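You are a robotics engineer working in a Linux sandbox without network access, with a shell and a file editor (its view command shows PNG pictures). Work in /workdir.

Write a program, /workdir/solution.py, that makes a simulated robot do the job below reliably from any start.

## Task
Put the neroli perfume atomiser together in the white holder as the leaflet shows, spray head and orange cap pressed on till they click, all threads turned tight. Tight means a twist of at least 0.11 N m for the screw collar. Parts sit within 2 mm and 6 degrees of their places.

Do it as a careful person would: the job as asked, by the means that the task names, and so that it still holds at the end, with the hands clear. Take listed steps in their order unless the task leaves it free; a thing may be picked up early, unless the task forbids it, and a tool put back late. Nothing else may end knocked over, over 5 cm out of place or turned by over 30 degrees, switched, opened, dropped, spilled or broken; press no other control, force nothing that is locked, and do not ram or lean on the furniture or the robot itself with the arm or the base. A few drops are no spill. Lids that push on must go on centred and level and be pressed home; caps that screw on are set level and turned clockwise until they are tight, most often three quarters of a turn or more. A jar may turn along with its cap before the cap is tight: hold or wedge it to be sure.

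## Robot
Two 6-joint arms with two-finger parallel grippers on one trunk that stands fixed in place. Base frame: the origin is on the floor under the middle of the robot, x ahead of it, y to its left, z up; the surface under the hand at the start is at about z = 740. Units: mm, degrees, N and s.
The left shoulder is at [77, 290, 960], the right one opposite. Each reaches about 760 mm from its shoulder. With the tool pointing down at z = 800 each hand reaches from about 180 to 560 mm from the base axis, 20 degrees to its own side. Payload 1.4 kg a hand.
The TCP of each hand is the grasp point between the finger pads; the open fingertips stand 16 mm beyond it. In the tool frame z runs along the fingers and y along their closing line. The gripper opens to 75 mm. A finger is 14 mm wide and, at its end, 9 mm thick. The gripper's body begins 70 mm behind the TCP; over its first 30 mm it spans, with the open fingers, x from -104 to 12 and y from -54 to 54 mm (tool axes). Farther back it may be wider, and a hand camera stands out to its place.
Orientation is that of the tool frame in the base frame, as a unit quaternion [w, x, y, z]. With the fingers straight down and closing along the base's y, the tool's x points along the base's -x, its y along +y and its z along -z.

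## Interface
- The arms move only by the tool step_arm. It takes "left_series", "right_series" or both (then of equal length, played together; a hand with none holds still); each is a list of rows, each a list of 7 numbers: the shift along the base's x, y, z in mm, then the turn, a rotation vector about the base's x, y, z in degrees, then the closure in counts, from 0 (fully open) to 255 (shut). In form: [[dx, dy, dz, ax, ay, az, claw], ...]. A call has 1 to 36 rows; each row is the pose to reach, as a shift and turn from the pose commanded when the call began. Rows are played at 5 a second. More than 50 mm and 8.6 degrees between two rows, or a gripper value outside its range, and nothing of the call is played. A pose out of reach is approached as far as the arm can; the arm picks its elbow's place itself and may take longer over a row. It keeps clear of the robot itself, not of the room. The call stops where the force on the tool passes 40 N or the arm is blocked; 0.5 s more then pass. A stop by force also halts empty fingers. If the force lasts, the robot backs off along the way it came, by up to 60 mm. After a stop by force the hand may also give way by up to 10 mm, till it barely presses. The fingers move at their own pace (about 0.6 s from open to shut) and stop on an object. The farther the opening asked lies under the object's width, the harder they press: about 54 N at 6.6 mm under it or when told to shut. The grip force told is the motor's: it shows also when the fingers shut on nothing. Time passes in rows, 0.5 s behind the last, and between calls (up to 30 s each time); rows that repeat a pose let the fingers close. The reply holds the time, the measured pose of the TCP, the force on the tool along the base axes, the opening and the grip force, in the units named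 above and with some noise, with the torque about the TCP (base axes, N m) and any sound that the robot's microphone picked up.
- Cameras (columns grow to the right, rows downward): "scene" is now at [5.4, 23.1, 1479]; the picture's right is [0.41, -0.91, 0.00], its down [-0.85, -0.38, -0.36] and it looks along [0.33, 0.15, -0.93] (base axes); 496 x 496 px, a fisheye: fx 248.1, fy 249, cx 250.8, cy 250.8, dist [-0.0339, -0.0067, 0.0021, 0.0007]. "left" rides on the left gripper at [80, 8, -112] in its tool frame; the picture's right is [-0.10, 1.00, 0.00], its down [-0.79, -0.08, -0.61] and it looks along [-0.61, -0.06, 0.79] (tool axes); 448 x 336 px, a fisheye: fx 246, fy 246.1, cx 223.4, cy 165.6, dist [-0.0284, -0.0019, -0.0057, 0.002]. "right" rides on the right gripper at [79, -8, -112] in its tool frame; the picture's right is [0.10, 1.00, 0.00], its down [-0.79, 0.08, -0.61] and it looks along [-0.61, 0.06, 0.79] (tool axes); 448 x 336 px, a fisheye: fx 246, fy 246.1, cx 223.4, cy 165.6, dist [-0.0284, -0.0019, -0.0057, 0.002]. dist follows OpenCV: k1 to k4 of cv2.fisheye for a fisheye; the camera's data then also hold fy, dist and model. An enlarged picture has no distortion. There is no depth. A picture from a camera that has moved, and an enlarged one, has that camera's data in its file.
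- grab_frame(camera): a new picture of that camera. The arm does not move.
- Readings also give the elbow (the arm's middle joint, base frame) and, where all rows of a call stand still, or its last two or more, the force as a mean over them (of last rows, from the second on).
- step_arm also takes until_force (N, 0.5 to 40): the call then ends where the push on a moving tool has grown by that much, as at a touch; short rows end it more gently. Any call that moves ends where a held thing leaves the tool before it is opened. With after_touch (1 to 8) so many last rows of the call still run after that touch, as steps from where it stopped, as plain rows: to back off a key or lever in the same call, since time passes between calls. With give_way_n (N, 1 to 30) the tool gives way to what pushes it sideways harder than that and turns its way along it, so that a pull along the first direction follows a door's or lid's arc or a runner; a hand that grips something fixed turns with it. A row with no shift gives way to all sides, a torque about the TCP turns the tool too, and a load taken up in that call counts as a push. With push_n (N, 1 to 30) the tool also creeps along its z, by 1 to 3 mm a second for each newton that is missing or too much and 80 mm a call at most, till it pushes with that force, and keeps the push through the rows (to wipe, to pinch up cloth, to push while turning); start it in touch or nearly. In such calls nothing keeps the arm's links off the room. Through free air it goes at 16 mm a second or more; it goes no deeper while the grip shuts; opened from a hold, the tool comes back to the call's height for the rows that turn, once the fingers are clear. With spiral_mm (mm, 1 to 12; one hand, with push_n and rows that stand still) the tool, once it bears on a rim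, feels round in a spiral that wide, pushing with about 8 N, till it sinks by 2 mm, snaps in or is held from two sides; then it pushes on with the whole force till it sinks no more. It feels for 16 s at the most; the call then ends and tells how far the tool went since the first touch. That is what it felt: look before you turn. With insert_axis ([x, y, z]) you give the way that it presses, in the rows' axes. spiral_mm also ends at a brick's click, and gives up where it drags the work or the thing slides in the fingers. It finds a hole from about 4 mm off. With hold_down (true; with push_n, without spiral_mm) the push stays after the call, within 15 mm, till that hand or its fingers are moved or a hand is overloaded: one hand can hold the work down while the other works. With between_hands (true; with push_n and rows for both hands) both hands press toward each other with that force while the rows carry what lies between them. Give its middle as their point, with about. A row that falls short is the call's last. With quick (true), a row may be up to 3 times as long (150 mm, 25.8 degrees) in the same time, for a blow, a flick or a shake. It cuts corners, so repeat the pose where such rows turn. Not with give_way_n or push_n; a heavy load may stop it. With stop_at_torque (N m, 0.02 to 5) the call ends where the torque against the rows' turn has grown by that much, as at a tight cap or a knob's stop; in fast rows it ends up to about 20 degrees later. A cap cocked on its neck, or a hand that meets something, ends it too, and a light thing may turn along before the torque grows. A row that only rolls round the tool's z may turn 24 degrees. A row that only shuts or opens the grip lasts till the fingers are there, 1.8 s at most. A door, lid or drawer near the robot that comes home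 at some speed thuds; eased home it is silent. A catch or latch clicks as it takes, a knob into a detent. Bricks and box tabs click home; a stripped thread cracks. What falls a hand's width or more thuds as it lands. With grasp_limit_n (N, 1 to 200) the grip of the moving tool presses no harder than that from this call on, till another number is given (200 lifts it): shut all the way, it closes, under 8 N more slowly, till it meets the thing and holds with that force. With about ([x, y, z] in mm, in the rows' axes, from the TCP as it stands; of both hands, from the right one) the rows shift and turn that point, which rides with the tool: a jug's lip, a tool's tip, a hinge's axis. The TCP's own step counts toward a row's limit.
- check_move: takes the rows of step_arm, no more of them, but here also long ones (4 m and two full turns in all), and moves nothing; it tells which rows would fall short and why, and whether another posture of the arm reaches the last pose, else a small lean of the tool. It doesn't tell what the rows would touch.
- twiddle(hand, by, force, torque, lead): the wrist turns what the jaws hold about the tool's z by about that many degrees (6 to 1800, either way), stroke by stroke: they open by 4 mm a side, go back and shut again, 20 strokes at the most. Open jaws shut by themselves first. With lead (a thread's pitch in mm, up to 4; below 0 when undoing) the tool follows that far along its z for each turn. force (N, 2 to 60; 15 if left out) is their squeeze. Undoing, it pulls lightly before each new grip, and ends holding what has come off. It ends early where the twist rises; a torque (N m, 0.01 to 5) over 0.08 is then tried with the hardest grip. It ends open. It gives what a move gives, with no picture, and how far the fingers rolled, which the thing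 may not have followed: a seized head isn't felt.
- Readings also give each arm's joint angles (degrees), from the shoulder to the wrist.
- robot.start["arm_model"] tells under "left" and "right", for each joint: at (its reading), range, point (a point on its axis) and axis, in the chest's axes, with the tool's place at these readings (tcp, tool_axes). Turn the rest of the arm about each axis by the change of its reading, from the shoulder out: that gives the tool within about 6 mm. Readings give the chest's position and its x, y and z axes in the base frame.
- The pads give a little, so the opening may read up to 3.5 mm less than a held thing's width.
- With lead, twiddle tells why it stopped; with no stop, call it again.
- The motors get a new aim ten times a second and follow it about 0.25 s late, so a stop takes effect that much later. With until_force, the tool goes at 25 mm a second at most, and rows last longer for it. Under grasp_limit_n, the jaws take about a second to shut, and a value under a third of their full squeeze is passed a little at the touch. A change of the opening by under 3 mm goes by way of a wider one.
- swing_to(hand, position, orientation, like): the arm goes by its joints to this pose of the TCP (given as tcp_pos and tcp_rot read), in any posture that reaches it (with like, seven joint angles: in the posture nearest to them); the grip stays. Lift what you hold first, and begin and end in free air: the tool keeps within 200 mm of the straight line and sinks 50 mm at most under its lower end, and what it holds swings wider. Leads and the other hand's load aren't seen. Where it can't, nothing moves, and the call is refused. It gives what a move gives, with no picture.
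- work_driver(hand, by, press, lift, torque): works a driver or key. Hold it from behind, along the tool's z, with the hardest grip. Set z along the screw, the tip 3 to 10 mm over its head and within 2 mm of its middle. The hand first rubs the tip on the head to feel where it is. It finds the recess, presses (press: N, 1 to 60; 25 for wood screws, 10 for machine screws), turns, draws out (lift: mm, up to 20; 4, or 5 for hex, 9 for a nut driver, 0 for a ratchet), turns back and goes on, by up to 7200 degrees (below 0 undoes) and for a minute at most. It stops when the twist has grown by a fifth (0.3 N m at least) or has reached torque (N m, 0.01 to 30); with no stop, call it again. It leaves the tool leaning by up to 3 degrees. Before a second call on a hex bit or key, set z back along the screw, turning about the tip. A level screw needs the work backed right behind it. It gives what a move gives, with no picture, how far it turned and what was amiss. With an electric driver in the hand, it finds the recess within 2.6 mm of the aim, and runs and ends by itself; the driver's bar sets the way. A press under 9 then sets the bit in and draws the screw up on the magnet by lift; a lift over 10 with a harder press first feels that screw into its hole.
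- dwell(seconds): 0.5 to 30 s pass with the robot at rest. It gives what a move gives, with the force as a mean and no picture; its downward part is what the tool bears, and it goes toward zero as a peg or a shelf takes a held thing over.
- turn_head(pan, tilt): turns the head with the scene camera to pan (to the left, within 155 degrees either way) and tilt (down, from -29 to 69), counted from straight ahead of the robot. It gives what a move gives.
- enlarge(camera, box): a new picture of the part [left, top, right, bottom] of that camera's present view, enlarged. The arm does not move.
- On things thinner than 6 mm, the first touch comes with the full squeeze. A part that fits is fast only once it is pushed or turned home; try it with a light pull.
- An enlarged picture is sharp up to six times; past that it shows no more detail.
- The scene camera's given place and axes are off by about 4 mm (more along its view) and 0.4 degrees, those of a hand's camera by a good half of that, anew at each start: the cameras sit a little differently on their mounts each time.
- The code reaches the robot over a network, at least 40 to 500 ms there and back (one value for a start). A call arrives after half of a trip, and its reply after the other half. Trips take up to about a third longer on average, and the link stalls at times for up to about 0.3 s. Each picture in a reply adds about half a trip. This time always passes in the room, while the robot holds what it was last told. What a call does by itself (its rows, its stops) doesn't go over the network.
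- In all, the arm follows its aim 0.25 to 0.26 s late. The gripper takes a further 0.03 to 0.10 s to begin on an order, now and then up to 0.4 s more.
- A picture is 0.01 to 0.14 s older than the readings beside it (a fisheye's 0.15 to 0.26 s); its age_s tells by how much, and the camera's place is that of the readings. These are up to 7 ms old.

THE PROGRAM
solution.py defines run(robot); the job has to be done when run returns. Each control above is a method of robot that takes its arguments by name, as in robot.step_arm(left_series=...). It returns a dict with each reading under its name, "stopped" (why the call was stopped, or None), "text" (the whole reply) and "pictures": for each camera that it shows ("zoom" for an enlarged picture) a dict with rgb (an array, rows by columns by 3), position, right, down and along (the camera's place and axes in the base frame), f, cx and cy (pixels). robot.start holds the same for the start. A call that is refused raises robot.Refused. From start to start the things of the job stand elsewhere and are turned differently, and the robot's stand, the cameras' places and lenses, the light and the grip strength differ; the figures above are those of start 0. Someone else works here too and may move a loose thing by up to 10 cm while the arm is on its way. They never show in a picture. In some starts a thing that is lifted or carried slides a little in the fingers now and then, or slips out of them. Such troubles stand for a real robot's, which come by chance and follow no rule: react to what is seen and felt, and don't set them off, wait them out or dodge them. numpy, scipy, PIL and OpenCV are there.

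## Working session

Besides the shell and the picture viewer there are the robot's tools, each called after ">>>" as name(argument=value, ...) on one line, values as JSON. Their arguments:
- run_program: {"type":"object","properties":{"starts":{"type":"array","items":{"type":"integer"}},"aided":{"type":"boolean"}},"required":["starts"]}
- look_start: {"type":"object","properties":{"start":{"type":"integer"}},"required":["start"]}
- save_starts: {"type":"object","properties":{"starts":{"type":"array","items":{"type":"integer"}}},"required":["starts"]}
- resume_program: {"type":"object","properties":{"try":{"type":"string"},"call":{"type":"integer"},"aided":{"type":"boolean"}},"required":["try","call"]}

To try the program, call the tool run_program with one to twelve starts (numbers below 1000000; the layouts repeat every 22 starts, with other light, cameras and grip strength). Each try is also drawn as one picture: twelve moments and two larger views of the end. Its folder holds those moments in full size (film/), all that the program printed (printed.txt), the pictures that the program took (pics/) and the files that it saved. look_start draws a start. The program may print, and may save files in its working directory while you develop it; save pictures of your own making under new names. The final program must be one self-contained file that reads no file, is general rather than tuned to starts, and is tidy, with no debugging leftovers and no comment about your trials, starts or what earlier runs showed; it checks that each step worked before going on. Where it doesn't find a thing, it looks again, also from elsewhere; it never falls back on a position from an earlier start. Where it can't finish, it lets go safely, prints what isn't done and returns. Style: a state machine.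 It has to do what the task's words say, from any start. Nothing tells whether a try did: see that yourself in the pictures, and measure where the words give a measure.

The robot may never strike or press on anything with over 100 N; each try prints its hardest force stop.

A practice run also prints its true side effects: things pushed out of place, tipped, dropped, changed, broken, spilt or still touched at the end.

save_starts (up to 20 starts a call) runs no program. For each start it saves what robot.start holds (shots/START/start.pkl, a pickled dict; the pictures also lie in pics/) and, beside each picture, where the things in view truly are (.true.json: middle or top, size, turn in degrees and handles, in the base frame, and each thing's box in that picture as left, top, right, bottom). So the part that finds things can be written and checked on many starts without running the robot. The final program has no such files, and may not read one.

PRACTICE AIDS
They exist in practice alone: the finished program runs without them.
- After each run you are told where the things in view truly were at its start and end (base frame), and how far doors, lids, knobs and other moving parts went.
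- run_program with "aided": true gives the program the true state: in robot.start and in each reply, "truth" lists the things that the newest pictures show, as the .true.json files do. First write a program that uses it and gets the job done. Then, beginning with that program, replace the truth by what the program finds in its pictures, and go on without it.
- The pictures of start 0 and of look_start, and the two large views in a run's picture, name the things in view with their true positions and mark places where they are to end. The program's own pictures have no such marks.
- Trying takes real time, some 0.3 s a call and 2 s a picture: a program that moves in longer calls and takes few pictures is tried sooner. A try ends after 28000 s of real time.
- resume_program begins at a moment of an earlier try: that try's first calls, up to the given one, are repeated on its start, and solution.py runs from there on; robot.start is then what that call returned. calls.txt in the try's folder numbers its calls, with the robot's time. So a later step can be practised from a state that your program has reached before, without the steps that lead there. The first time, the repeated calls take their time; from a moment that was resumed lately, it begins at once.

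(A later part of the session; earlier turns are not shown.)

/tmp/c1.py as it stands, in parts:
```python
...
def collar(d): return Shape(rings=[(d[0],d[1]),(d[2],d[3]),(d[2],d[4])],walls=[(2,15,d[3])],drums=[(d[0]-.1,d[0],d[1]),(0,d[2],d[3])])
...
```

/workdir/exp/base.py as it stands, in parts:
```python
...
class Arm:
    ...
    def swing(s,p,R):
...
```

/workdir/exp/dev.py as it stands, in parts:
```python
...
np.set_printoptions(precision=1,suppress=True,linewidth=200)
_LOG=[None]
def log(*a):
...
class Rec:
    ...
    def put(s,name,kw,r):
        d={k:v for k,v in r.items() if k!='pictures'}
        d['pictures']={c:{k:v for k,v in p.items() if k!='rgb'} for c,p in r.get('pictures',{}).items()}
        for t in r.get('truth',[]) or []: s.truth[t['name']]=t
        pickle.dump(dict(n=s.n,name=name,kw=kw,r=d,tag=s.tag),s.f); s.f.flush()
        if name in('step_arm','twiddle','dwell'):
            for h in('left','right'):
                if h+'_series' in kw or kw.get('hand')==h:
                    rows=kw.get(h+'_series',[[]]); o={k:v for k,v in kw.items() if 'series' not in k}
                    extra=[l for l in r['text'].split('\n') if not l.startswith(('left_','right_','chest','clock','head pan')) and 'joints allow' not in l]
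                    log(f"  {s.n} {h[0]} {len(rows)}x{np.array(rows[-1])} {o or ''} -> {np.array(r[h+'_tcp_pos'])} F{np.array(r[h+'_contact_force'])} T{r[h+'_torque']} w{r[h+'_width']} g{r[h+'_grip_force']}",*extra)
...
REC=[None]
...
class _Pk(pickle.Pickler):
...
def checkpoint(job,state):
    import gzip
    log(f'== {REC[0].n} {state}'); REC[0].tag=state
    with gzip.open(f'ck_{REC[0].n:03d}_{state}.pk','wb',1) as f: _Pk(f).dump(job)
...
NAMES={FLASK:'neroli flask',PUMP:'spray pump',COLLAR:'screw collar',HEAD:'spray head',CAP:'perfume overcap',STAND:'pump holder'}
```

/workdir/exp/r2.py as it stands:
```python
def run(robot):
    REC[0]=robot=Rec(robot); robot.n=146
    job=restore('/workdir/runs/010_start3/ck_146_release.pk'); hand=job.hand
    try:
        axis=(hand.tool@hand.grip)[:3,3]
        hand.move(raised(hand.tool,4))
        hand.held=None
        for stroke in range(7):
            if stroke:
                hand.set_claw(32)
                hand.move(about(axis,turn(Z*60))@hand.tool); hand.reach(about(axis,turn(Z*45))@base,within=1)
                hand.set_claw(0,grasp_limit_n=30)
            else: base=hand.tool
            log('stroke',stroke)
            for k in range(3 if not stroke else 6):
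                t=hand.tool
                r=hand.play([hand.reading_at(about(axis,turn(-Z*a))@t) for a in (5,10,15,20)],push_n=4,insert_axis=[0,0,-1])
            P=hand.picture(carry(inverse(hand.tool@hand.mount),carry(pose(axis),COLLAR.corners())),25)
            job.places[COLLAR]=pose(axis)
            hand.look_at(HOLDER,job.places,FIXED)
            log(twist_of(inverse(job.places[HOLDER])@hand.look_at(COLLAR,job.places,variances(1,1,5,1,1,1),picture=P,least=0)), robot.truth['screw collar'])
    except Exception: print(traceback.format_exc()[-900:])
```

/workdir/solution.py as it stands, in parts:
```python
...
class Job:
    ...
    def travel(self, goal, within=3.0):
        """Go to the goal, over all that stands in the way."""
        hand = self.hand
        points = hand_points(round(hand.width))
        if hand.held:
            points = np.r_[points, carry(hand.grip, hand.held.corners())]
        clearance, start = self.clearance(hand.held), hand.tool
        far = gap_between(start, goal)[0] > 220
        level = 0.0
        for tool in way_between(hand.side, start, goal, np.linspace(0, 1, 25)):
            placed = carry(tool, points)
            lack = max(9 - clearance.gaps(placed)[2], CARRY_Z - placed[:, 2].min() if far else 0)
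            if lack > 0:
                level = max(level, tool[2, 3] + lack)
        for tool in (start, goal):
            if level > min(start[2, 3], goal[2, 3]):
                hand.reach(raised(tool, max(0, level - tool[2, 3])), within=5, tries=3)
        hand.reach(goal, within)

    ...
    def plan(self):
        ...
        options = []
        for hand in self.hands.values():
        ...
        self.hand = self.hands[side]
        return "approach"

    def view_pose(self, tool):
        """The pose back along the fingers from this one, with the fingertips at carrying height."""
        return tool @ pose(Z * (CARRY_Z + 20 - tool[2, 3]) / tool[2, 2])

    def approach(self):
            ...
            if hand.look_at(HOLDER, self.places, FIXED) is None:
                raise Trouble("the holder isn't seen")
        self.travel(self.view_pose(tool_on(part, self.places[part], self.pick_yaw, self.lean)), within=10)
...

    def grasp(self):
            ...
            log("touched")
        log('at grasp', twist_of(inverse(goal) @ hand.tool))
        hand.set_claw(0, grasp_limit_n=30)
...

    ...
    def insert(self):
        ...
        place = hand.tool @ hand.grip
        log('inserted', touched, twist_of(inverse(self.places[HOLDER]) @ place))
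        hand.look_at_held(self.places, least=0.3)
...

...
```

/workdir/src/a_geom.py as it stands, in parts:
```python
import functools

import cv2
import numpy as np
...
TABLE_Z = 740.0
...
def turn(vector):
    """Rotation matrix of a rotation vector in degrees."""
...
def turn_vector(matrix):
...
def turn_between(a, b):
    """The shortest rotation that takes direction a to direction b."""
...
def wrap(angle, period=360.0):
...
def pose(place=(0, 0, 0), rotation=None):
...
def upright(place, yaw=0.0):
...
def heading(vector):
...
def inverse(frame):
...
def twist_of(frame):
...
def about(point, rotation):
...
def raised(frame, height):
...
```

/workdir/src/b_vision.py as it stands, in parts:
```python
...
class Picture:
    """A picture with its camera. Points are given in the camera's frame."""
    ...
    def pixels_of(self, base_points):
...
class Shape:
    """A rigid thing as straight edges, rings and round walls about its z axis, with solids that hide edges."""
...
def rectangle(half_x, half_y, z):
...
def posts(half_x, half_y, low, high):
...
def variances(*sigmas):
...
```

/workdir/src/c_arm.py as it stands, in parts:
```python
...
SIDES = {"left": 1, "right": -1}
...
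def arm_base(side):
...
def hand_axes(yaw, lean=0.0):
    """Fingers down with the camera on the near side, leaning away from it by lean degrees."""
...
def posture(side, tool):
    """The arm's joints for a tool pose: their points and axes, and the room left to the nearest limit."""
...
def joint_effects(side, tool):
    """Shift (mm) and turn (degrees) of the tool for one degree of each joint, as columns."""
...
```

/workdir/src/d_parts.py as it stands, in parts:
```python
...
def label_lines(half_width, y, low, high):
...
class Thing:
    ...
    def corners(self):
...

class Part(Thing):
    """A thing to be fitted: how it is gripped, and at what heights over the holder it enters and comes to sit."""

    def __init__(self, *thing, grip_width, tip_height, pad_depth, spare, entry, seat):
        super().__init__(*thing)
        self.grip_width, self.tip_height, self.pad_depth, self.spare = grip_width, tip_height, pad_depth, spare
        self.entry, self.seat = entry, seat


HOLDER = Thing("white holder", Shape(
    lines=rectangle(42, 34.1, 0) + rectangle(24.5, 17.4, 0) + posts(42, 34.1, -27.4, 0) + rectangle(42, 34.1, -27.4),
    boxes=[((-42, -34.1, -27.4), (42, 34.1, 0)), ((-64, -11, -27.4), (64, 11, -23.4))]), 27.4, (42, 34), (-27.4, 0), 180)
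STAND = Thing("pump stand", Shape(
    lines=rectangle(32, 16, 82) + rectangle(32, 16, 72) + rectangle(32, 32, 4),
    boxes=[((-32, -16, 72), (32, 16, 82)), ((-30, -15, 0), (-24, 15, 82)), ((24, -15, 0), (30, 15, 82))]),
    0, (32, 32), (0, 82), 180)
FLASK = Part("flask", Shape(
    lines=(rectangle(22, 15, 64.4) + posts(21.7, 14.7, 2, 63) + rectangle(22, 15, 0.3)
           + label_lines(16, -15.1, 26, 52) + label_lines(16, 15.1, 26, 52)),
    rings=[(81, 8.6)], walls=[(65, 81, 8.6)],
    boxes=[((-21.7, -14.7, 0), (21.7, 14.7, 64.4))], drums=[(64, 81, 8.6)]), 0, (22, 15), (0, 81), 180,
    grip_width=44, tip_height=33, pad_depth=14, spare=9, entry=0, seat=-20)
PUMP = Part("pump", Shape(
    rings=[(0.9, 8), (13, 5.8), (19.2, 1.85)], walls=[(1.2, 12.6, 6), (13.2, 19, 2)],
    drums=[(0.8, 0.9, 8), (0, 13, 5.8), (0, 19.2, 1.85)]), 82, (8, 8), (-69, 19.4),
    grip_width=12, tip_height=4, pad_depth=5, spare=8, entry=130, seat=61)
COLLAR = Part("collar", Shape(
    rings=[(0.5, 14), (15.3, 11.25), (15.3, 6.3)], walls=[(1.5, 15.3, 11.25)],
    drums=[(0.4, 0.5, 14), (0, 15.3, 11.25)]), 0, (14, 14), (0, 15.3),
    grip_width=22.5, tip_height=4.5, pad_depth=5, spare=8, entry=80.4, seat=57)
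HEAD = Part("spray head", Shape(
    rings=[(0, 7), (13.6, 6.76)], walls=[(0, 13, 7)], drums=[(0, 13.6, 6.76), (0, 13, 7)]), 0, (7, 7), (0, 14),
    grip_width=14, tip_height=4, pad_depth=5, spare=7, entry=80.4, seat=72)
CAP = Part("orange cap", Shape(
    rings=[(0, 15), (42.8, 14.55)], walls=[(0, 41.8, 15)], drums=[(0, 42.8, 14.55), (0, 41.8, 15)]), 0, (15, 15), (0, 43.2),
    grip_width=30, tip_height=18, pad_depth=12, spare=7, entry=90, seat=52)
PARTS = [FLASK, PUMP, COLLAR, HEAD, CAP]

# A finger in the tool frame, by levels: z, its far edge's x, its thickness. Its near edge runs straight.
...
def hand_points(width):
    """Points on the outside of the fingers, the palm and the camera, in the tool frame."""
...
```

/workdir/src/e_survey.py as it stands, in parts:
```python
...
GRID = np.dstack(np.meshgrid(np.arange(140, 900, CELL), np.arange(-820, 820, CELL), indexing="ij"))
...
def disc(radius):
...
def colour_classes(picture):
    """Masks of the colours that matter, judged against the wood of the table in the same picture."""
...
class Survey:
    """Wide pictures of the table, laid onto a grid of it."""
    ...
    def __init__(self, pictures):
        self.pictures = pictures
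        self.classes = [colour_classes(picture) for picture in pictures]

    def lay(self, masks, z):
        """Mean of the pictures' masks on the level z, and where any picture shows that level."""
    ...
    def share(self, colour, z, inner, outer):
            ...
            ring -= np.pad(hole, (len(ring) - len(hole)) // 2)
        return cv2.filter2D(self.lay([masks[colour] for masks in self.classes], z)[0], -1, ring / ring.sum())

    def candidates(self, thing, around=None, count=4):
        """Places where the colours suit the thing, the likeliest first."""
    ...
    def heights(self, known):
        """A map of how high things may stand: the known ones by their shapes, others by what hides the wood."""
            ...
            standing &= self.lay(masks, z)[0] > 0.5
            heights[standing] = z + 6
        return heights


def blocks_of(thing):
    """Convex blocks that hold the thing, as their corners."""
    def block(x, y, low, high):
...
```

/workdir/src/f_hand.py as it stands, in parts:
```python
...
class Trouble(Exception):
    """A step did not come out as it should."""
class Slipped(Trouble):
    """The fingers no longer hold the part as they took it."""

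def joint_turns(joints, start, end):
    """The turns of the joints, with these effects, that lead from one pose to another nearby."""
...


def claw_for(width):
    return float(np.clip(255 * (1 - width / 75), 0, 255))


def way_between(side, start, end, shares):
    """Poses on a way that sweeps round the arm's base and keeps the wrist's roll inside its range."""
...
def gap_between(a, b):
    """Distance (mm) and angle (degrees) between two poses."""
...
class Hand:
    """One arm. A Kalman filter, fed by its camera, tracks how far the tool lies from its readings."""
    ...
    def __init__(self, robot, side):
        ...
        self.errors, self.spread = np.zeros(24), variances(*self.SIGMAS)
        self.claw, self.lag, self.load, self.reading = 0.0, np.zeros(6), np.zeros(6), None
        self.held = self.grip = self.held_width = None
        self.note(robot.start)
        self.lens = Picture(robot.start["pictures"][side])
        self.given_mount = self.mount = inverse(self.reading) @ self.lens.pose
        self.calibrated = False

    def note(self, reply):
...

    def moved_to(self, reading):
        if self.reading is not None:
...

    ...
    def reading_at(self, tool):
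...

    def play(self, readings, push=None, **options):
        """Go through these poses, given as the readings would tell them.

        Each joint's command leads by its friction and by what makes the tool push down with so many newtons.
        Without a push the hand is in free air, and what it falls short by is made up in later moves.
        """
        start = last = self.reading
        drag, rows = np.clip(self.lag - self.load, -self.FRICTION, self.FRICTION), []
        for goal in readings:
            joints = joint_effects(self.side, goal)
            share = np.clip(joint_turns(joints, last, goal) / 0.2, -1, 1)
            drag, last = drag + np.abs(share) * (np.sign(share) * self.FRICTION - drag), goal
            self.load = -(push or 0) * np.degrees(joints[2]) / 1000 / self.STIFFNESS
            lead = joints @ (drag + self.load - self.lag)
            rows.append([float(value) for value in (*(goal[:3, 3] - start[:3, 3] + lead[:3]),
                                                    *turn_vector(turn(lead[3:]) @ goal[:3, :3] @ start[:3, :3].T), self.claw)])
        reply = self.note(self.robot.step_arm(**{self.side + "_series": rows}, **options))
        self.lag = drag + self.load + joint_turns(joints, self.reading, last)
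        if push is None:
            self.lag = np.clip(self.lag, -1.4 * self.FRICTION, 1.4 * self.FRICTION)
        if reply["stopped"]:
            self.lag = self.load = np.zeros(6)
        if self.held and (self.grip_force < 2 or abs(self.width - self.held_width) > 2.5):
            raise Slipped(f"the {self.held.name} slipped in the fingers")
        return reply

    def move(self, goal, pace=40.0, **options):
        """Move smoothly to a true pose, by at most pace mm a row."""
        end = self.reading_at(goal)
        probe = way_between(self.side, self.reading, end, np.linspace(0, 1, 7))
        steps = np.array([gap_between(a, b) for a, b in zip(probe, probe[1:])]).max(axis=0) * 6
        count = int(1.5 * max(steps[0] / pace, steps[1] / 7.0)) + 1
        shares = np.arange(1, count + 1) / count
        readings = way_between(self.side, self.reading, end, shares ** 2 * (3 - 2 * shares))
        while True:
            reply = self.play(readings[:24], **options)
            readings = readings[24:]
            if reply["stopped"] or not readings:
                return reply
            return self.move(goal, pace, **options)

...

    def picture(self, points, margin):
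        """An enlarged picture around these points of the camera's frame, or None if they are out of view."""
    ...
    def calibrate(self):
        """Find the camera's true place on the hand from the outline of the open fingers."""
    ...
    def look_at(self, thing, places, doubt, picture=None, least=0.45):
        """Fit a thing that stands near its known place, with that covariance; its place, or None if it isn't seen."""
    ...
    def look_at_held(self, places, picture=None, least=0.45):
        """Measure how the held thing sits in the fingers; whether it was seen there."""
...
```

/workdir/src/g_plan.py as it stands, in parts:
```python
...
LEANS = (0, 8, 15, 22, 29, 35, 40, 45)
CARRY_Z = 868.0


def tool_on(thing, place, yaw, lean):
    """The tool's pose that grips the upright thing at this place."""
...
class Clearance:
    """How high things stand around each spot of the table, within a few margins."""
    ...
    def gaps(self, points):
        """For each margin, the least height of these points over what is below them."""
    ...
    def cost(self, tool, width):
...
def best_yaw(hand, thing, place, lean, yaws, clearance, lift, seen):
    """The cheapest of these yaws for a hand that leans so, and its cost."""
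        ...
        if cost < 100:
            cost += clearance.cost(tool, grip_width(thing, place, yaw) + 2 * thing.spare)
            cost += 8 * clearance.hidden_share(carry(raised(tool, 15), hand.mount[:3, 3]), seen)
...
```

View /tmp/a.png

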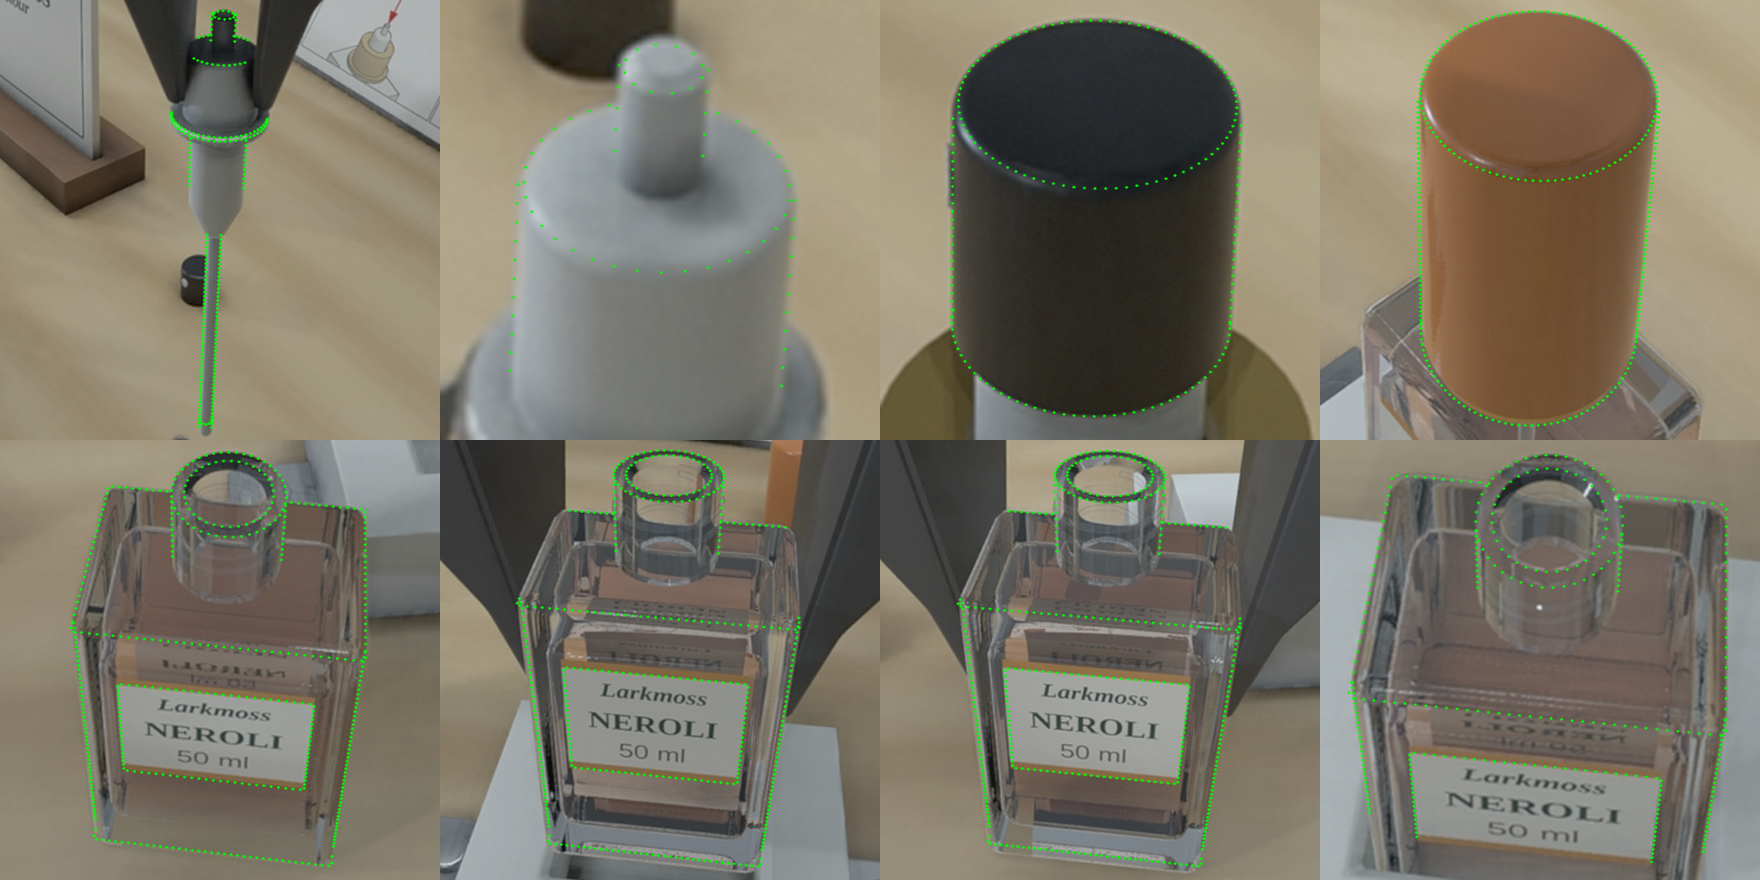

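```bash
cd /workdir && tools/py - <<'E'
s=open('src/d_parts.py').read()
a=s.index('class Part(Thing)'); b=s.index('HOLDER = Thing')
s=s[:a]+'''class Part(Thing):
    """A thing to be fitted.

    The fingertips grip it tip_height over its origin, with its axis pad_depth behind them. The other heights are
    those of its origin over the holder: where it first meets the work, under which it is caught, and where it sits.
    """

    def __init__(self, *thing, grip_width, tip_height, pad_depth, squeeze, entry, caught, seat):
        super().__init__(*thing)
        self.grip_width, self.tip_height, self.pad_depth, self.squeeze = grip_width, tip_height, pad_depth, squeeze
        self.entry, self.caught, self.seat = entry, caught, seat


'''+s[b:]
a=s.index('FLASK = Part'); b=s.index('PARTS = ')
s=s[:a]+'''FLASK = Part("flask", Shape(
    lines=(rectangle(22, 15, 64.4) + posts(21.7, 14.7, 2, 63) + rectangle(22, 15, 0.3)
           + label_lines(15.5, -15.1, 26.7, 52) + label_lines(15.5, 15.1, 26.7, 52)),
    rings=[(81, 8.6), (81, 6.7)], walls=[(65, 81, 8.6)],
    boxes=[((-21.7, -14.7, 0), (21.7, 14.7, 64.4))], drums=[(64, 81, 8.6)]), 0, (22, 15), (0, 81), 180,
    grip_width=44, tip_height=33, pad_depth=14, squeeze=35, entry=0, caught=-17, seat=-20)
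PUMP = Part("pump", Shape(
    rings=[(0.6, 8), (12.4, 5.85), (18.5, 1.75), (-69, 1.2)],
    walls=[(1.5, 12, 6.05), (13, 18.3, 1.95), (-14, -1, 4.7), (-68, -23, 1.2)],
    drums=[(0.5, 0.6, 8), (0, 12.4, 5.85), (0, 18.5, 1.75), (-15, 0, 4.7), (-69, 0, 1.2)]), 82, (8, 8), (-69, 19),
    grip_width=12, tip_height=4.5, pad_depth=4.5, squeeze=30, entry=130, caught=64, seat=61)
COLLAR = Part("collar", Shape(
    rings=[(0, 14.2), (1.5, 14.2), (15.4, 11.6), (15.4, 6.6)], walls=[(2, 15.4, 11.6)],
    drums=[(0, 1.5, 14.2), (0, 15.4, 11.6)]), 0, (14, 14), (0, 15.4),
    grip_width=23, tip_height=4.5, pad_depth=5, squeeze=26, entry=80, caught=61, seat=51)
HEAD = Part("spray head", Shape(
    rings=[(0, 7.1), (13.6, 6.85)], walls=[(0, 13, 7.1)], drums=[(0, 13.6, 6.85), (0, 13, 7.1)]), 0, (7, 7), (0, 14),
    grip_width=14, tip_height=4, pad_depth=5, squeeze=40, entry=80, caught=83, seat=74.5)
CAP = Part("orange cap", Shape(
    rings=[(0, 15.05), (42.9, 14.7)], walls=[(0, 42, 15.05)], drums=[(0, 42.9, 14.7), (0, 42, 15.05)]), 0, (15, 15), (0, 43.2),
    grip_width=30, tip_height=18, pad_depth=12, squeeze=40, entry=89, caught=60, seat=52.5)
'''+s[b:]
open('src/d_parts.py','w').write(s)

s=open('src/c_arm.py').read()
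s+='''

def with_joints_turned(side, tool, angles):
    points, axes, _ = posture(side, tool)
    for point, axis, angle in zip(points[::-1], axes[::-1], angles[::-1]):
        tool = about(point, turn(axis * angle)) @ tool
    return tool


def joint_turns(joints, start, end):
    """The turns of the joints, with these effects, that lead from one pose to another nearby."""
    change = np.r_[end[:3, 3] - start[:3, 3], turn_vector(end[:3, :3] @ start[:3, :3].T)]
    return np.linalg.solve(joints.T @ joints + 0.01 * np.eye(6), joints.T @ change)
'''
open('src/c_arm.py','w').write(s)

s=open('src/f_hand.py').read()
a=s.index('def joint_turns'); b=s.index('def claw_for'); s=s[:a]+s[b:]
a=s.index('    def play(self'); b=s.index('    def picture(self')
s=s[:a]+'''    def play(self, readings, push=None, **options):
        """Go through these poses, given as the readings would tell them.

        Each joint's command leads by its sag, its friction and what makes the tool push down by so many newtons.
        Without a push the hand is in free air, and its sag is learnt from where it comes to rest.
        """
        start, last, rows = self.command, self.reading, []
        pushes = np.interp(np.arange(len(readings)), [-1, min(3, len(readings) - 1)], [self.push, push or 0])
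        for goal, self.push in zip(readings, pushes):
            joints = joint_effects(self.side, goal)
            share = np.clip(joint_turns(joints, last, goal) / 0.2, -1, 1)
            self.drag, last = self.drag + np.abs(share) * (np.sign(share) * self.FRICTION - self.drag), goal
            load = -self.push * np.degrees(joints[2]) / 1000 / self.STIFFNESS
            self.command = with_joints_turned(self.side, goal, self.sag + self.drag + load)
            rows.append([*(self.command[:3, 3] - start[:3, 3]), *turn_vector(self.command[:3, :3] @ start[:3, :3].T), self.claw])
        reply = self.note(self.robot.step_arm(**{self.side + "_series": np.array(rows).tolist()}, **options))
        if "commanded pose is now the measured one" in reply["text"]:
            self.command, self.push, self.drag = self.reading, 0.0, np.zeros(6)
        elif push is None:
            lag = self.drag + joint_turns(joints, self.reading, last)
            self.drag = np.clip(lag, -self.FRICTION, self.FRICTION)
            self.sag = np.clip(self.sag + 0.7 * (lag - self.drag), -2.5, 2.5)
        if self.held and (self.grip_force < 2 or abs(self.width - self.held_width) > 2.5):
            raise Slipped(f"the {self.held.name} slipped in the fingers")
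        return reply

    def follow(self, tools, **options):
        return self.play([self.reading_at(tool) for tool in tools], **options)

    def stay(self, push=None, **options):
        return self.play([self.reading] * (2 + int(abs(self.push - (push or 0)) / 3)), push, **options)

    def move(self, goal, pace=40.0, **options):
        """Move smoothly to a true pose, by at most pace mm a row."""
        end = self.reading_at(goal)
        probe = way_between(self.side, self.reading, end, np.linspace(0, 1, 7))
        steps = np.array([gap_between(a, b) for a, b in zip(probe, probe[1:])]).max(axis=0) * 6
        count = int(1.5 * max(steps[0] / pace, steps[1] / 7.0)) + 1
        shares = np.arange(1, count + 1) / count
        readings = way_between(self.side, self.reading, end, shares ** 2 * (3 - 2 * shares))
        reply = self.play(readings[:24], **options)
        return reply if reply["stopped"] or count <= 24 else self.move(goal, pace, **options)

    def reach(self, goal, within=3.0, pace=40.0, tries=4):
        """Move through free air till the tool is so near the goal; its height counts half, and a degree as 1.5 mm."""
        for _ in range(tries):
            miss = np.linalg.norm((goal[:3, 3] - self.tool[:3, 3]) * (1, 1, 0.5))
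            if max(miss, 1.5 * gap_between(goal, self.tool)[1]) < within:
                return
            reply = self.move(goal, pace)
            if reply["stopped"]:
                raise Trouble(f"the {self.side} hand was stopped on its way")

    def lower(self, goal, step=6.0):
        """Go straight down to the goal in short steps that take out sideways errors; whether it got there."""
        stalls = 0
        for _ in range(int((self.tool[2, 3] - goal[2, 3]) / step) + 9):
            above = self.tool[2, 3] - goal[2, 3]
            if above < 1.0:
                return True
            reply = self.move(raised(goal, max(0, above - step)), pace=6, push=1.5 * stalls, until_force=12)
            stalls = stalls + 1 if above - (self.tool[2, 3] - goal[2, 3]) < 0.25 * min(step, above) else 0
            if reply["stopped"] or stalls > 1:
                break
        return False

    def lift(self, height):
        """Go straight up, slowly at first."""
        start = self.tool
        for done in np.r_[np.arange(10, height - 5, 22), height]:
            self.move(raised(start, done), pace=8)

    def open(self, width):
        self.held = None
        if self.push:
            self.stay(push=0)
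        self.claw = claw_for(width)
        self.play([self.reading] * 3, push=0)

    def shut(self, squeeze):
        self.claw = claw_for(0)
        self.play([self.reading] * 3, push=0, grasp_limit_n=squeeze)
        for _ in range(3):
            if self.grip_force < 0.5 * squeeze:
                self.stay(push=0)

'''+s[b:]
s=s.replace('''        self.claw, self.lag, self.load, self.reading = 0.0, np.zeros(6), np.zeros(6), None
        self.held = self.grip = self.held_width = None
        self.note(robot.start)
''','''        self.reading = self.held = self.grip = self.held_width = None
        self.note(robot.start)
        self.command, self.claw, self.push = self.reading, 0.0, 0.0
        self.sag, self.drag = np.zeros(6), np.zeros(6)
''')
s=s.replace('''    def moved_to(self''','''    def swing(self, reading):
        x, y, z, w = Rotation.from_matrix(reading[:3, :3]).as_quat().tolist()
        self.note(self.robot.swing_to(hand=self.side, position=reading[:3, 3].tolist(), orientation=[w, x, y, z]))
        self.command = reading

    def moved_to(self''')
s=s.replace("        self.calibrated = False\n","        self.calibrated = self.anchored = False\n")
open('src/f_hand.py','w').write(s)

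s=open('src/e_survey.py').read()
s=s.replace('''        self.classes = [colour_classes(picture) for picture in pictures]
''','''        self.classes = [colour_classes(picture) for picture in pictures]
        self.laid = {}
''')
s=s.replace('''        return cv2.filter2D(self.lay([masks[colour] for masks in self.classes], z)[0], -1, ring / ring.sum())''',
'''        if (colour, z) not in self.laid:
            self.laid[colour, z] = self.lay([masks[colour] for masks in self.classes], z)[0]
        return cv2.filter2D(self.laid[colour, z], -1, ring / ring.sum())''')
s=s.replace('''            heights[standing] = z + 6
        return heights''','''            heights[standing] = z + 6
        heights[standing] = TABLE_Z + 300
        wood = cv2.morphologyEx((self.share("wood", TABLE_Z, 0, 20) > 0.9).astype(np.uint8), cv2.MORPH_OPEN, disc(8))
        table = cv2.fillConvexPoly(np.zeros_like(wood), cv2.convexHull(cv2.findNonZero(wood)), 1)
        heights[(table == 0) & (np.linalg.norm(GRID, axis=2) < 550)] = TABLE_Z
        return heights''')
s+='''

class Lookout:
    """The camera in the robot's head."""

    def __init__(self, robot):
        self.robot, self.lens = robot, Picture(robot.start["pictures"]["scene"])

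    def face(self, point):
        tilt = np.degrees(np.arctan2(self.lens.pose[2, 3] - point[2], np.hypot(*point[:2]) - 25))
        self.robot.turn_head(pan=float(heading(point)), tilt=float(min(tilt, 68)))
        self.lens.pose = None

    def picture(self, offset, half):
        middle = np.clip(self.lens.centre + offset, half, self.lens.width - half)
        box = [int(value) for value in (*(middle - half), *(middle + half))]
        picture = Picture(self.robot.enlarge(camera="scene", box=box)["pictures"]["zoom"])
        self.lens.pose = picture.pose
        return picture

    def close_up(self, point):
        return self.picture(self.lens.pixels_of(point) - self.lens.centre, 42)

    def find_holder(self):
        pictures = []
        for pan in (-40, 40, 0):
            self.robot.turn_head(pan=pan, tilt=56)
            pictures.append(self.picture(0, 85))
        best = (None, 0.55)
        for middle in Survey(pictures).candidates(HOLDER, count=6):
            self.face(middle)
            best = max(best, locate(self.picture(0, 42), HOLDER, middle, {}, 16), key=lambda found: found[1])
            if best[1] > 0.72:
                break
        return best[0]

    def overview(self):
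        return Survey([self.picture(np.array([right, down]), 62) for right in (-58, 58) for down in (-58, 58)])
'''
s=s.replace("self.lens.pose[2, 3] - point[2]","1485 - point[2]").replace("        self.lens.pose = None\n","")
open('src/e_survey.py','w').write(s)

s=open('src/g_plan.py').read()
s=s.replace("CARRY_Z = 868.0","CARRY_Z = 868.0\nSPARE = 8.0").replace("2 * thing.spare","2 * SPARE")
s+='''

def plan_grip(hands, part, places, others):
    """The hand, its lean and its yaws for taking the part and for fitting it."""
    place, seat = places[part], raised(places[HOLDER], part.seat)
    rest = {thing: where for thing, where in places.items() if thing is not part}
    at_pick = Clearance(others, rest)
    at_seat = Clearance(others, {thing: where for thing, where in rest.items() if thing not in PARTS[:PARTS.index(part)]})
    foot = carry(place, part.corners() * (0.9, 0.9, 0) + Z * part.span[1] / 3)
    rim = carry(places[HOLDER], HOLDER.corners()[4:] + 2 * Z)
    options = []
    for hand, lean in itertools.product(hands, LEANS):
        for turns, extra in (((90, 270), 0), ((0, 180), 4)) if part.period else ((range(0, 360, 12), 0),):
            pick = best_yaw(hand, part, place, lean, heading(place[:3, 0]) + np.array(turns), at_pick,
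                            max(part.span[1], -part.span[0]) + 15, foot)
            fit = best_yaw(hand, part, seat, lean, heading(seat[:3, 0]) + np.array(turns), at_seat, part.entry - part.seat + 15, rim)
            options.append((pick[0] + fit[0] + ((lean - 15) / 16) ** 2 + extra, hand, lean, pick[1], fit[1]))
    return min(options, key=lambda option: option[0])


def stroke_yaws(hand, place, lean, first, clearance):
    """The yaws, clockwise from the first, through which the hand can turn the collar."""
    yaws = []
    for yaw in first - np.arange(0, 151, 6):
        tool = tool_on(COLLAR, place, yaw, lean)
        if posture(hand.side, hand.reading_at(tool))[2] < 14 or clearance.cost(tool, 40) > 10:
            break
        yaws.append(yaw)
    return yaws


def plan_strokes(hand, place, clearance):
    """The lean and the yaws of a long stroke for screwing the collar."""
    bearing = heading(place[:3, 3] - arm_base(hand.side))
    options = [(lean, stroke_yaws(hand, place, lean, bearing + first, clearance))
               for lean in LEANS[1:] for first in (75, 60, 45, 30, 15, 0)]
    return max(options, key=lambda option: len(option[1]) - option[0] / 4)
'''
open('src/g_plan.py','w').write(s)
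s=open('src/a_geom.py').read()
s=s.replace("import functools\n","import functools\nimport itertools\n")
open('src/a_geom.py','w').write(s)
E
cat > src/h_job.py <<'E'


# ---------------------------------------------------------------- the job

PARKED = {"left": pose((150, 480, 1020), hand_axes(60)), "right": pose((110, -490, 1020), hand_axes(-75))}
FIXED = variances(0.01, 0.01, 0.01, 0.01, 0.01, 0.01)
TIGHT = 0.17


def standing(sideways, yaw):
    """The covariance of a thing that stands on the table."""
    return variances(sideways, sideways, 0.3, 0.1, 0.1, yaw)


class Job:
    """The state machine. Each state is a method that returns the name of the next."""

    def __init__(self, robot):
        self.robot = robot
        self.hands = [Hand(robot, side) for side in SIDES]
        self.lookout = Lookout(robot)
        self.todo = list(PARTS)
        self.places, self.others = {}, None
        self.hand = self.lean = self.pick_yaw = self.fit_yaw = None
        self.attempts = collections.Counter()

    @property
    def part(self):
        return self.todo[0]

    @property
    def fitted(self):
        return [part for part in PARTS if part not in self.todo]

    def attempt(self, what, limit):
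        """Count a try at something for the present part; how many there were before."""
        self.attempts[self.part, what] += 1
        if self.attempts[self.part, what] > limit:
            raise Hopeless(f"{limit} tries to {what} the {self.part.name} failed")
        return self.attempts[self.part, what] - 1

    def clearance(self, *without):
        return Clearance(self.others, {thing: place for thing, place in self.places.items() if thing not in without})

    # ---- moves

    def travel(self, goal, within=3.0):
        """Go to the goal, over all that stands in the way."""
        hand = self.hand
        points = hand_points(round(hand.width))
        if hand.held:
            points = np.r_[points, carry(hand.grip, hand.held.corners())]
        clearance, start = self.clearance(hand.held), hand.tool
        far = gap_between(start, goal)[0] > 200 and not hand.held
        level = 0.0
        for tool in way_between(hand.side, start, goal, np.linspace(0, 1, 25)):
            placed = carry(tool, points)
            lack = max(min(8 - clearance.gaps(placed)[2], CARRY_Z + 15 - placed[:, 2].min()), far * (CARRY_Z - placed[:, 2].min()))
            if lack > 0:
                level = max(level, tool[2, 3] + lack)
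        if level > min(start[2, 3], goal[2, 3]):
            for tool in (start, goal):
                hand.reach(raised(tool, max(0, level - tool[2, 3])), within=3.5, tries=2)
        hand.reach(goal, within)

    def park(self):
        if self.hand is not None:
            self.travel(PARKED[self.hand.side], within=25)
        self.hand = None

    def view_pose(self, tool):
        """The pose back along the fingers from this one, with the fingertips at carrying height."""
        return tool @ pose(Z * min(CARRY_Z + 20 - tool[2, 3], -40) / -tool[2, 2])

    def aligned(self, height, shift=(0, 0)):
        """The tool's pose that holds the part upright on the axis of the work, this high over the holder."""
        hand, holder = self.hand, self.places[HOLDER]
        axes = hand_axes(self.fit_yaw, self.lean)
        axes = turn_between(axes @ hand.grip[:3, 2], Z) @ axes
        if self.part.period:
            axes = turn(Z * wrap(heading(holder[:3, 0]) - heading(axes @ hand.grip[:3, 0]), 180)) @ axes
        axis = self.places[PUMP if self.part in (COLLAR, HEAD) else HOLDER][:2, 3] + shift
        return pose(np.r_[axis, holder[2, 3] + height] - axes @ hand.grip[:3, 3], axes)

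    # ---- looks

    def see_holder(self, picture=None):
        if self.hand.look_at(HOLDER, self.places, FIXED, picture) is None:
            raise Trouble("the holder isn't seen")

    def see_work(self):
        """Measure the held part and the work below it; the part's height over the holder."""
        hand, part = self.hand, self.part
        self.see_holder()
        points = carry(hand.grip, part.corners())
        if part in (COLLAR, HEAD):
            points = np.r_[points, carry(inverse(hand.tool) @ self.places[PUMP], PUMP.corners() * (1, 1, 0) + 5 * Z)]
        picture = hand.picture(carry(inverse(hand.mount), points), 6)
        if not hand.look_at_held(self.places, picture):
            raise Slipped(f"the {part.name} isn't seen in the fingers")
        if part in (COLLAR, HEAD):
            pump = hand.look_at(PUMP, self.places, variances(0.6, 0.6, 0.2, 0.2, 0.2, 0.1), picture)
            if pump is not None:
                self.places[PUMP] = upright((*pump[:2, 3], self.places[PUMP][2, 3]))
        return (hand.tool @ hand.grip)[2, 3] - self.places[HOLDER][2, 3]

    def see_fitted(self):
        """How high over the holder the part sits on the work, or None if it isn't seen there."""
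        self.see_holder()
        place = self.hand.look_at(self.part, self.places, variances(0.5, 0.5, 3, 0.7, 0.7, 0.7), least=0.4)
        if place is None:
            return None
        self.places[self.part][2, 3] = place[2, 3]
        return place[2, 3] - self.places[HOLDER][2, 3]

    def find(self, part, middles):
        """Look closely at these spots for the part; whether it was found."""
        known = {thing: place for thing, place in self.places.items() if thing is not STAND or part is not PUMP}
        best = (None, 0.33, None)
        for middle in middles:
            picture = self.lookout.close_up(middle)
            best = max(best, (*locate(picture, part, middle, known, 22 if part is FLASK else 12), picture), key=lambda found: found[1])
            if best[1] > 0.55:
                break
        place, _, picture = best
        self.places.pop(part, None)
        if place is not None:
            if part is PUMP:
                self.places[STAND] = locate(picture, STAND, place[:3, 3], self.places, 4)[0]
            self.places[part] = place
        return place is not None

    # ---- states

    def start(self):
        for hand in self.hands:
            hand.swing(PARKED[hand.side])
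        holder = self.lookout.find_holder()
        if holder is None:
            raise Hopeless("the white holder isn't seen")
        self.places[HOLDER] = holder
        return "survey"

    def survey(self):
        self.attempt("find", 6)
        self.park()
        self.lookout.face(self.places[HOLDER][:3, 3])
        missing = [part for part in self.todo
                   if part not in self.places or not self.find(part, [self.places[part][:3, 3] + Z * part.span[1] / 2])]
        if missing:
            overview = self.lookout.overview()
            for part in missing:
                self.find(part, overview.candidates(part, self.places[HOLDER][:3, 3]))
            self.others = overview.heights(self.places)
        return "plan" if self.part in self.places else "search"

    def search(self):
        raise Hopeless(f"the {self.part.name} isn't seen")

    def plan(self):
        cost, self.hand, self.lean, self.pick_yaw, self.fit_yaw = plan_grip(self.hands, self.part, self.places, self.others)
        log('plan', cost, self.hand.side, self.lean, self.pick_yaw, self.fit_yaw)
        return "approach" if self.hand.anchored else "anchor"

    def anchor(self):
        """A hand's first look is at its own fingers and at the holder, which ties its readings to the table."""
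        hand = self.hand
        self.attempt("get ready for", 4)
        if hand.width < 70:
            hand.open(75)
        self.travel(self.view_pose(tool_on(COLLAR, self.places[HOLDER], self.fit_yaw, self.lean)), within=10)
        hand.calibrate()
        log('mount', hand.calibrated, twist_of(hand.mount @ inverse(hand.given_mount)))
        self.see_holder()
        hand.anchored = True
        return "approach"

    def approach(self):
        hand, part = self.hand, self.part
        self.attempt("approach", 8)
        if hand.width < 70:
            hand.open(75)
        self.travel(self.view_pose(tool_on(part, self.places[part], self.pick_yaw, self.lean)), within=10)
        for doubt in (standing(8, 8), standing(2, 2)):
            place = hand.look_at(part, self.places, doubt)
            if place is None:
                del self.places[part]
                return "survey"
            place = upright((*place[:2, 3], TABLE_Z + part.foot), heading(place[:3, 0]))
            if part is PUMP:
                self.places[STAND][:2, 3] = place[:2, 3]
            if part.period:
                self.pick_yaw += wrap(heading(place[:3, 0]) - self.pick_yaw, 90)
            self.places[part] = place
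            self.travel(raised(tool_on(part, place, self.pick_yaw, self.lean), part.span[1] - part.tip_height + 10), within=2.5)
        return "grasp"

    def grasp(self):
        hand, part, place = self.hand, self.part, self.places[self.part]
        width = grip_width(part, place, self.pick_yaw)
        hand.open(width + 2 * SPARE)
        goal = tool_on(part, place, self.pick_yaw, self.lean)
        hand.lower(goal)
        log('at grasp', twist_of(inverse(goal) @ hand.tool))
        if hand.tool[2, 3] > goal[2, 3] + 4:
            raise Trouble(f"the fingers met something beside the {part.name}")
        hand.shut(part.squeeze)
        if not -3.5 < hand.width - width < 1.6:
            raise Trouble(f"the fingers didn't close on the {part.name}")
        hand.held, hand.grip, hand.held_width = part, inverse(hand.tool) @ place, hand.width
        hand.grip[1, 3] = 0
        if not hand.look_at_held(self.places):
            raise Trouble(f"the {part.name} isn't seen in the fingers")
        return "carry"

    def carry(self):
        self.hand.lift(14 - self.part.span[0])
        self.travel(self.aligned(self.part.entry + 12))
        self.see_work()
        return "insert"

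    def insert(self):
        hand, part = self.hand, self.part
        before = self.attempt("insert", 10)
        shift = turn(Z * (self.fit_yaw + 144 * before))[:2, 0] * 0.25 * before
        hand.reach(self.aligned(part.entry + 4, shift), within=1.2, pace=10, tries=3)
        self.see_work()
        log('hover', twist_of(inverse(self.places[HOLDER]) @ hand.tool @ hand.grip))
        hand.reach(self.aligned(part.entry + 3, shift), within=1.2, pace=10, tries=2)
        hand.lower(self.aligned(part.seat - 5, shift), step=5)
        hand.stay(push=1)
        height = self.see_work()
        log('inserted', twist_of(inverse(self.places[HOLDER]) @ hand.tool @ hand.grip), 'pump', twist_of(inverse(self.places[HOLDER]) @ self.places.get(PUMP, np.eye(4)))[:2])
        if height > part.caught:
            return "insert"
        self.places[part] = raised(self.places[HOLDER], height)
        return {COLLAR: "screw", HEAD: "press", CAP: "press"}.get(part, "release")

    def stroke(self, yaws):
        """Turn the gripped collar clockwise through these yaws; whether the twist rose."""
        hand, start, axis = self.hand, self.hand.tool, self.places[COLLAR][:3, 3]
        reply = hand.follow([about(axis, turn(Z * (yaw - yaws[0]))) @ start for yaw in yaws], push=3, stop_at_torque=0.13)
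        return bool(reply["stopped"]) or hand.torque[2] > TIGHT

    def tighten(self):
        """Turn on by a few degrees at a time till the twist is tight; the highest twist held."""
        hand, axis, most = self.hand, self.places[COLLAR][:3, 3], 0.0
        tool = hand.tool
        for _ in range(10):
            tool = about(axis, turn(-Z * 3.5)) @ tool
            hand.follow([tool] * 4, push=2)
            most = max(most, hand.torque[2])
            if most > TIGHT + 0.04:
                break
        return most

    def screw(self):
        hand, place = self.hand, self.places[COLLAR]
        hand.held = None
        clearance = self.clearance(*self.fitted, COLLAR)
        lean, yaws = plan_strokes(hand, place, clearance)
        log('strokes', lean, yaws[0], yaws[-1])
        now = stroke_yaws(hand, place, self.lean, self.fit_yaw, clearance) or [self.fit_yaw]
        for _ in range(24):
            risen = self.stroke(now)
            twist_held = self.tighten() if risen else 0.0
            hand.open(40)
            height = self.see_fitted()
            log('stroke', risen, twist_held, height, self.robot.truth.get('screw collar', {}).get('yaw'), self.robot.truth.get('screw collar', {}).get('centre'))
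            if twist_held > TIGHT and height is not None and height < COLLAR.seat + 1.5:
                return "release"
            yaw = heading(hand.tool[:3, 1]) - 90
            back = wrap(yaws[0] - yaw - 60) + 60
            shares = np.linspace(0, 1, int(np.hypot(back, lean - self.lean) / 7) + 3)[1:]
            hand.follow([tool_on(COLLAR, place, yaw + back * share, self.lean + (lean - self.lean) * share) for share in shares])
            self.lean, now = lean, yaws
            hand.reach(tool_on(COLLAR, place, yaws[0], lean), within=2, tries=2)
            hand.shut(COLLAR.squeeze)
        raise Hopeless("the collar doesn't get tight")

    def press(self):
        hand, part = self.hand, self.part
        start = hand.reading
        for push in (7, 12, 17, 22):
            reply = hand.play([start] * 5, push=push)
            if "snap" in reply["text"] or "click" in reply["text"] or reply["stopped"]:
                break
        heard = "snap" in reply["text"] or "click" in reply["text"]
        hand.stay(push=1)
        log('pressed', push, heard)
        return "release" if heard else "insert"

    def release(self):
        hand, part = self.hand, self.part
        hand.open(min(hand.width + 2 * SPARE, 75))
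        hand.lift(part.span[1] - part.tip_height + 12)
        height = self.see_fitted()
        log('placed', part.name, height)
        if height is None or abs(height - part.seat) > 2:
            log('NOT SEATED')
        self.todo.pop(0)
        return "survey" if self.todo else "finish"

    def regain(self):
        """Let go of whatever is left between the fingers, and look for the part afresh."""
        hand = self.hand
        if hand is not None:
            hand.open(min(hand.width + 2 * SPARE, 75) if hand.width > 10 else 40)
            hand.lift(max(CARRY_Z + 20 - hand.tool[2, 3], 20))
        return "survey"

    def finish(self):
        self.park()
        return None
E
sed -i 's/^import functools$/import collections\nimport functools/' src/a_geom.py
tools/py - <<'E'
s=open('/workdir/src/f_hand.py').read()
s=s.replace('''def claw_for''','''class Hopeless(Exception):
    """The job can't be finished."""


def claw_for''')
open('/workdir/src/f_hand.py','w').write(s)
s=open('/workdir/src/h_job.py').read()
s=s.replace("tool @ pose(Z * min(CARRY_Z + 20 - tool[2, 3], -40) / -tool[2, 2])","tool @ pose(Z * max(CARRY_Z + 20 - tool[2, 3], 40) / tool[2, 2])")
open('/workdir/src/h_job.py','w').write(s)
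s=open('/workdir/exp/dev.py').read()
s=s.replace("log(f'== {REC[0].n} {state}')","log(f'== {REC[0].n} {state} {job.part.name if job.todo else 0} t={time.time()-T0:.0f}')").replace("_LOG=[None]","_LOG=[None]; T0=time.time()")
s=s.replace("and 'joints allow' not in l","and 'joints allow' not in l and 'stops so far' not in l")
s+='''_locate=locate
def locate(picture,thing,middle,known,*a,**k):
    place,worth=_locate(picture,thing,middle,known,*a,**k)
    t=REC[0].truth.get(NAMES.get(thing))
    log(f'  {REC[0].n} locate {thing.name} at {middle[:2]} ->',None if place is None else (place[:2,3],round(heading(place[:3,0]))),f'{worth:.2f}',t and (t['centre'],t['yaw'],t['tilt']))
    with open('locs.pkl','ab') as f: _Pk(f).dump(dict(n=REC[0].n,thing=thing,middle=middle,known=known,place=place,worth=worth,truth=t,args=a,
        pic=dict(rgb=picture.rgb.astype(np.uint8),position=picture.pose[:3,3],right=picture.pose[:3,0],down=picture.pose[:3,1],along=picture.pose[:3,2],f=picture.focal[0],cx=picture.centre[0],cy=picture.centre[1])))
    return place,worth
'''
open('/workdir/exp/dev.py','w').write(s)
E
cat > exp/r1.py <<'E'
ORBIT=False
def orbit(job):
    hand,part=job.hand,job.part; REC[0].tag='orbit '+part.name
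    hand.open(75); top=job.places[part]
    b=heading(top[:3,3]-arm_base(hand.side))
    for yaw,lean in ((-85,15),(-45,30),(0,8),(0,38),(45,30),(85,15)):
        t=raised(tool_on(part,top,b+yaw,lean),part.span[1]-part.tip_height+14)
        if posture(hand.side,t)[2]<10: continue
        hand.reach(t,within=8); z=job.places[part][2,3]; job.see_fitted(); job.places[part][2,3]=z
def run(robot):
    REC[0]=robot=Rec(robot)
    job=Job(robot); state='start'
    try:
        while state:
            checkpoint(job,state)
            try:
                was=state; part=job.todo and job.part; state=getattr(job,state)()
                if ORBIT and was=='release': job.todo.insert(0,part); orbit(job); job.todo.pop(0)
            except Trouble as e: log('TROUBLE',e); print(robot.n,e); state='regain'
    except Hopeless as e: print(robot.n,'HOPELESS',e); log('HOPELESS',e)
    except Exception: print(traceback.format_exc()[-700:])
E
sed 's/^ORBIT=False/ORBIT=True/' exp/r1.py > exp/r2.py; tools/dev.sh exp/r2.py
```

```text
(no output)
```

>>> run_program(starts=[6,0], aided=true)

```text
start 6: the program ran to its end; ended at 199 s after 95 calls; force stops 0; side effects: none; picture: runs/013_start6/film.png
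truly, at the start (base frame, mm): neroli flask middle [454.0, -268.0, 780.0], turned -126.0 degrees; spray pump middle [572.0, -272.0, 797.0], turned -146.0 degrees; screw collar middle [417.0, -222.0, 748.0], turned -5.0 degrees; spray head middle [319.0, -222.0, 747.0], turned 121.0 degrees; perfume overcap middle [306.0, -455.0, 761.0], turned 60.0 degrees; pump holder middle [572.0, -272.0, 781.0], turned -146.0 degrees; red lipstick refill middle [624.0, -134.0, 779.0], turned -135.0 degrees; orange lipstick refill middle [658.0, -100.0, 779.0], turned -135.0 degrees; leaflet middle [674.0, -496.0, 873.0], turned -133.0 degrees
truly, at the end (base frame, mm): neroli flask middle [454.0, -268.0, 780.0], turned -126.0 degrees; spray pump middle [572.0, -272.0, 797.0], turned -146.0 degrees; screw collar middle [417.0, -222.0, 748.0], turned -5.0 degrees; spray head middle [319.0, -222.0, 747.0], turned 121.0 degrees; perfume overcap middle [306.0, -455.0, 761.0], turned 60.0 degrees; pump holder middle [572.0, -272.0, 781.0], turned -146.0 degrees; red lipstick refill middle [624.0, -134.0, 779.0], turned -135.0 degrees; pink lipstick refill middle [658.0, -168.0, 779.0], turned -135.0 degrees; refill holder middle [658.0, -134.0, 754.0], turned -135.0 degrees; orange lipstick refill middle [658.0, -100.0, 779.0], turned -135.0 degrees; cream header sign middle [721.0, -240.0, 795.0], turned -135.0 degrees; purple lipstick refill middle [692.0, -134.0, 779.0], turned -135.0 degrees; slotted sign holder middle [721.0, -240.0, 749.0], turned -135.0 degrees; leaflet middle [674.0, -496.0, 873.0], turned -133.0 degrees
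95 HOPELESS 6 tries to find the flask failed

start 0: the program ran to its end; ended at 56 s after 26 calls; force stops 0; side effects: none; picture: runs/013_start0/film.png
truly, at the start (base frame, mm): neroli flask middle [563.0, 60.0, 780.0], turned 51.0 degrees; spray pump middle [434.0, 204.0, 797.0], turned -115.0 degrees; screw collar middle [414.0, 69.0, 748.0], turned -117.0 degrees; spray head middle [453.0, -268.0, 747.0], turned -108.0 degrees; perfume overcap middle [522.0, -202.0, 761.0], turned -14.0 degrees; pump holder middle [434.0, 204.0, 781.0], turned -115.0 degrees; red lipstick refill middle [436.0, 296.0, 779.0], turned -90.0 degrees; pink lipstick refill middle [484.0, 296.0, 779.0], turned -90.0 degrees; orange lipstick refill middle [436.0, 344.0, 779.0], turned -90.0 degrees; refill holder middle [460.0, 320.0, 754.0], turned -90.0 degrees; purple lipstick refill middle [484.0, 344.0, 779.0], turned -90.0 degrees; cream header sign middle [580.0, 290.0, 795.0], turned -90.0 degrees; slotted sign holder middle [580.0, 290.0, 749.0], turned -90.0 degrees
truly, at the end (base frame, mm): neroli flask middle [563.0, 60.0, 780.0], turned 51.0 degrees; spray pump middle [434.0, 204.0, 797.0], turned -115.0 degrees; screw collar middle [414.0, 69.0, 748.0], turned -117.0 degrees; spray head middle [453.0, -268.0, 747.0], turned -108.0 degrees; perfume overcap middle [522.0, -202.0, 761.0], turned -14.0 degrees; orange lipstick refill middle [436.0, 344.0, 779.0], turned -90.0 degrees; red lipstick refill middle [436.0, 296.0, 779.0], turned -90.0 degrees; purple lipstick refill middle [484.0, 344.0, 779.0], turned -90.0 degrees; refill holder middle [460.0, 320.0, 754.0], turned -90.0 degrees; black tester stand middle [470.0, 640.0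, 753.0], turned -90.0 degrees
(goal, pace)
  File "solution.py", line 835, in move
    reply = self.play(readings[:24], **options)
  File "solution.py", line 810, in play
    reply = self.note(self.robot.step_arm(**{self.side + "_series": np.array(rows).tolist()}, **options))
                      ~~~~~~~~~~~~~~~~~~~^^^^^^^^^^^^^^^^^^^^^^^^^^^^^^^^^^^^^^^^^^^^^^^^^^^^^^^^^^^^^^^
  File "solution.py", line 1410, in f
    r=getattr(s.r,name)(**kw); s.put(name,kw,r); return r
    return self._answer()
           ~~~~~~~~~~~~^^
Refused: row 1 steps farther than a row can; nothing moved
```

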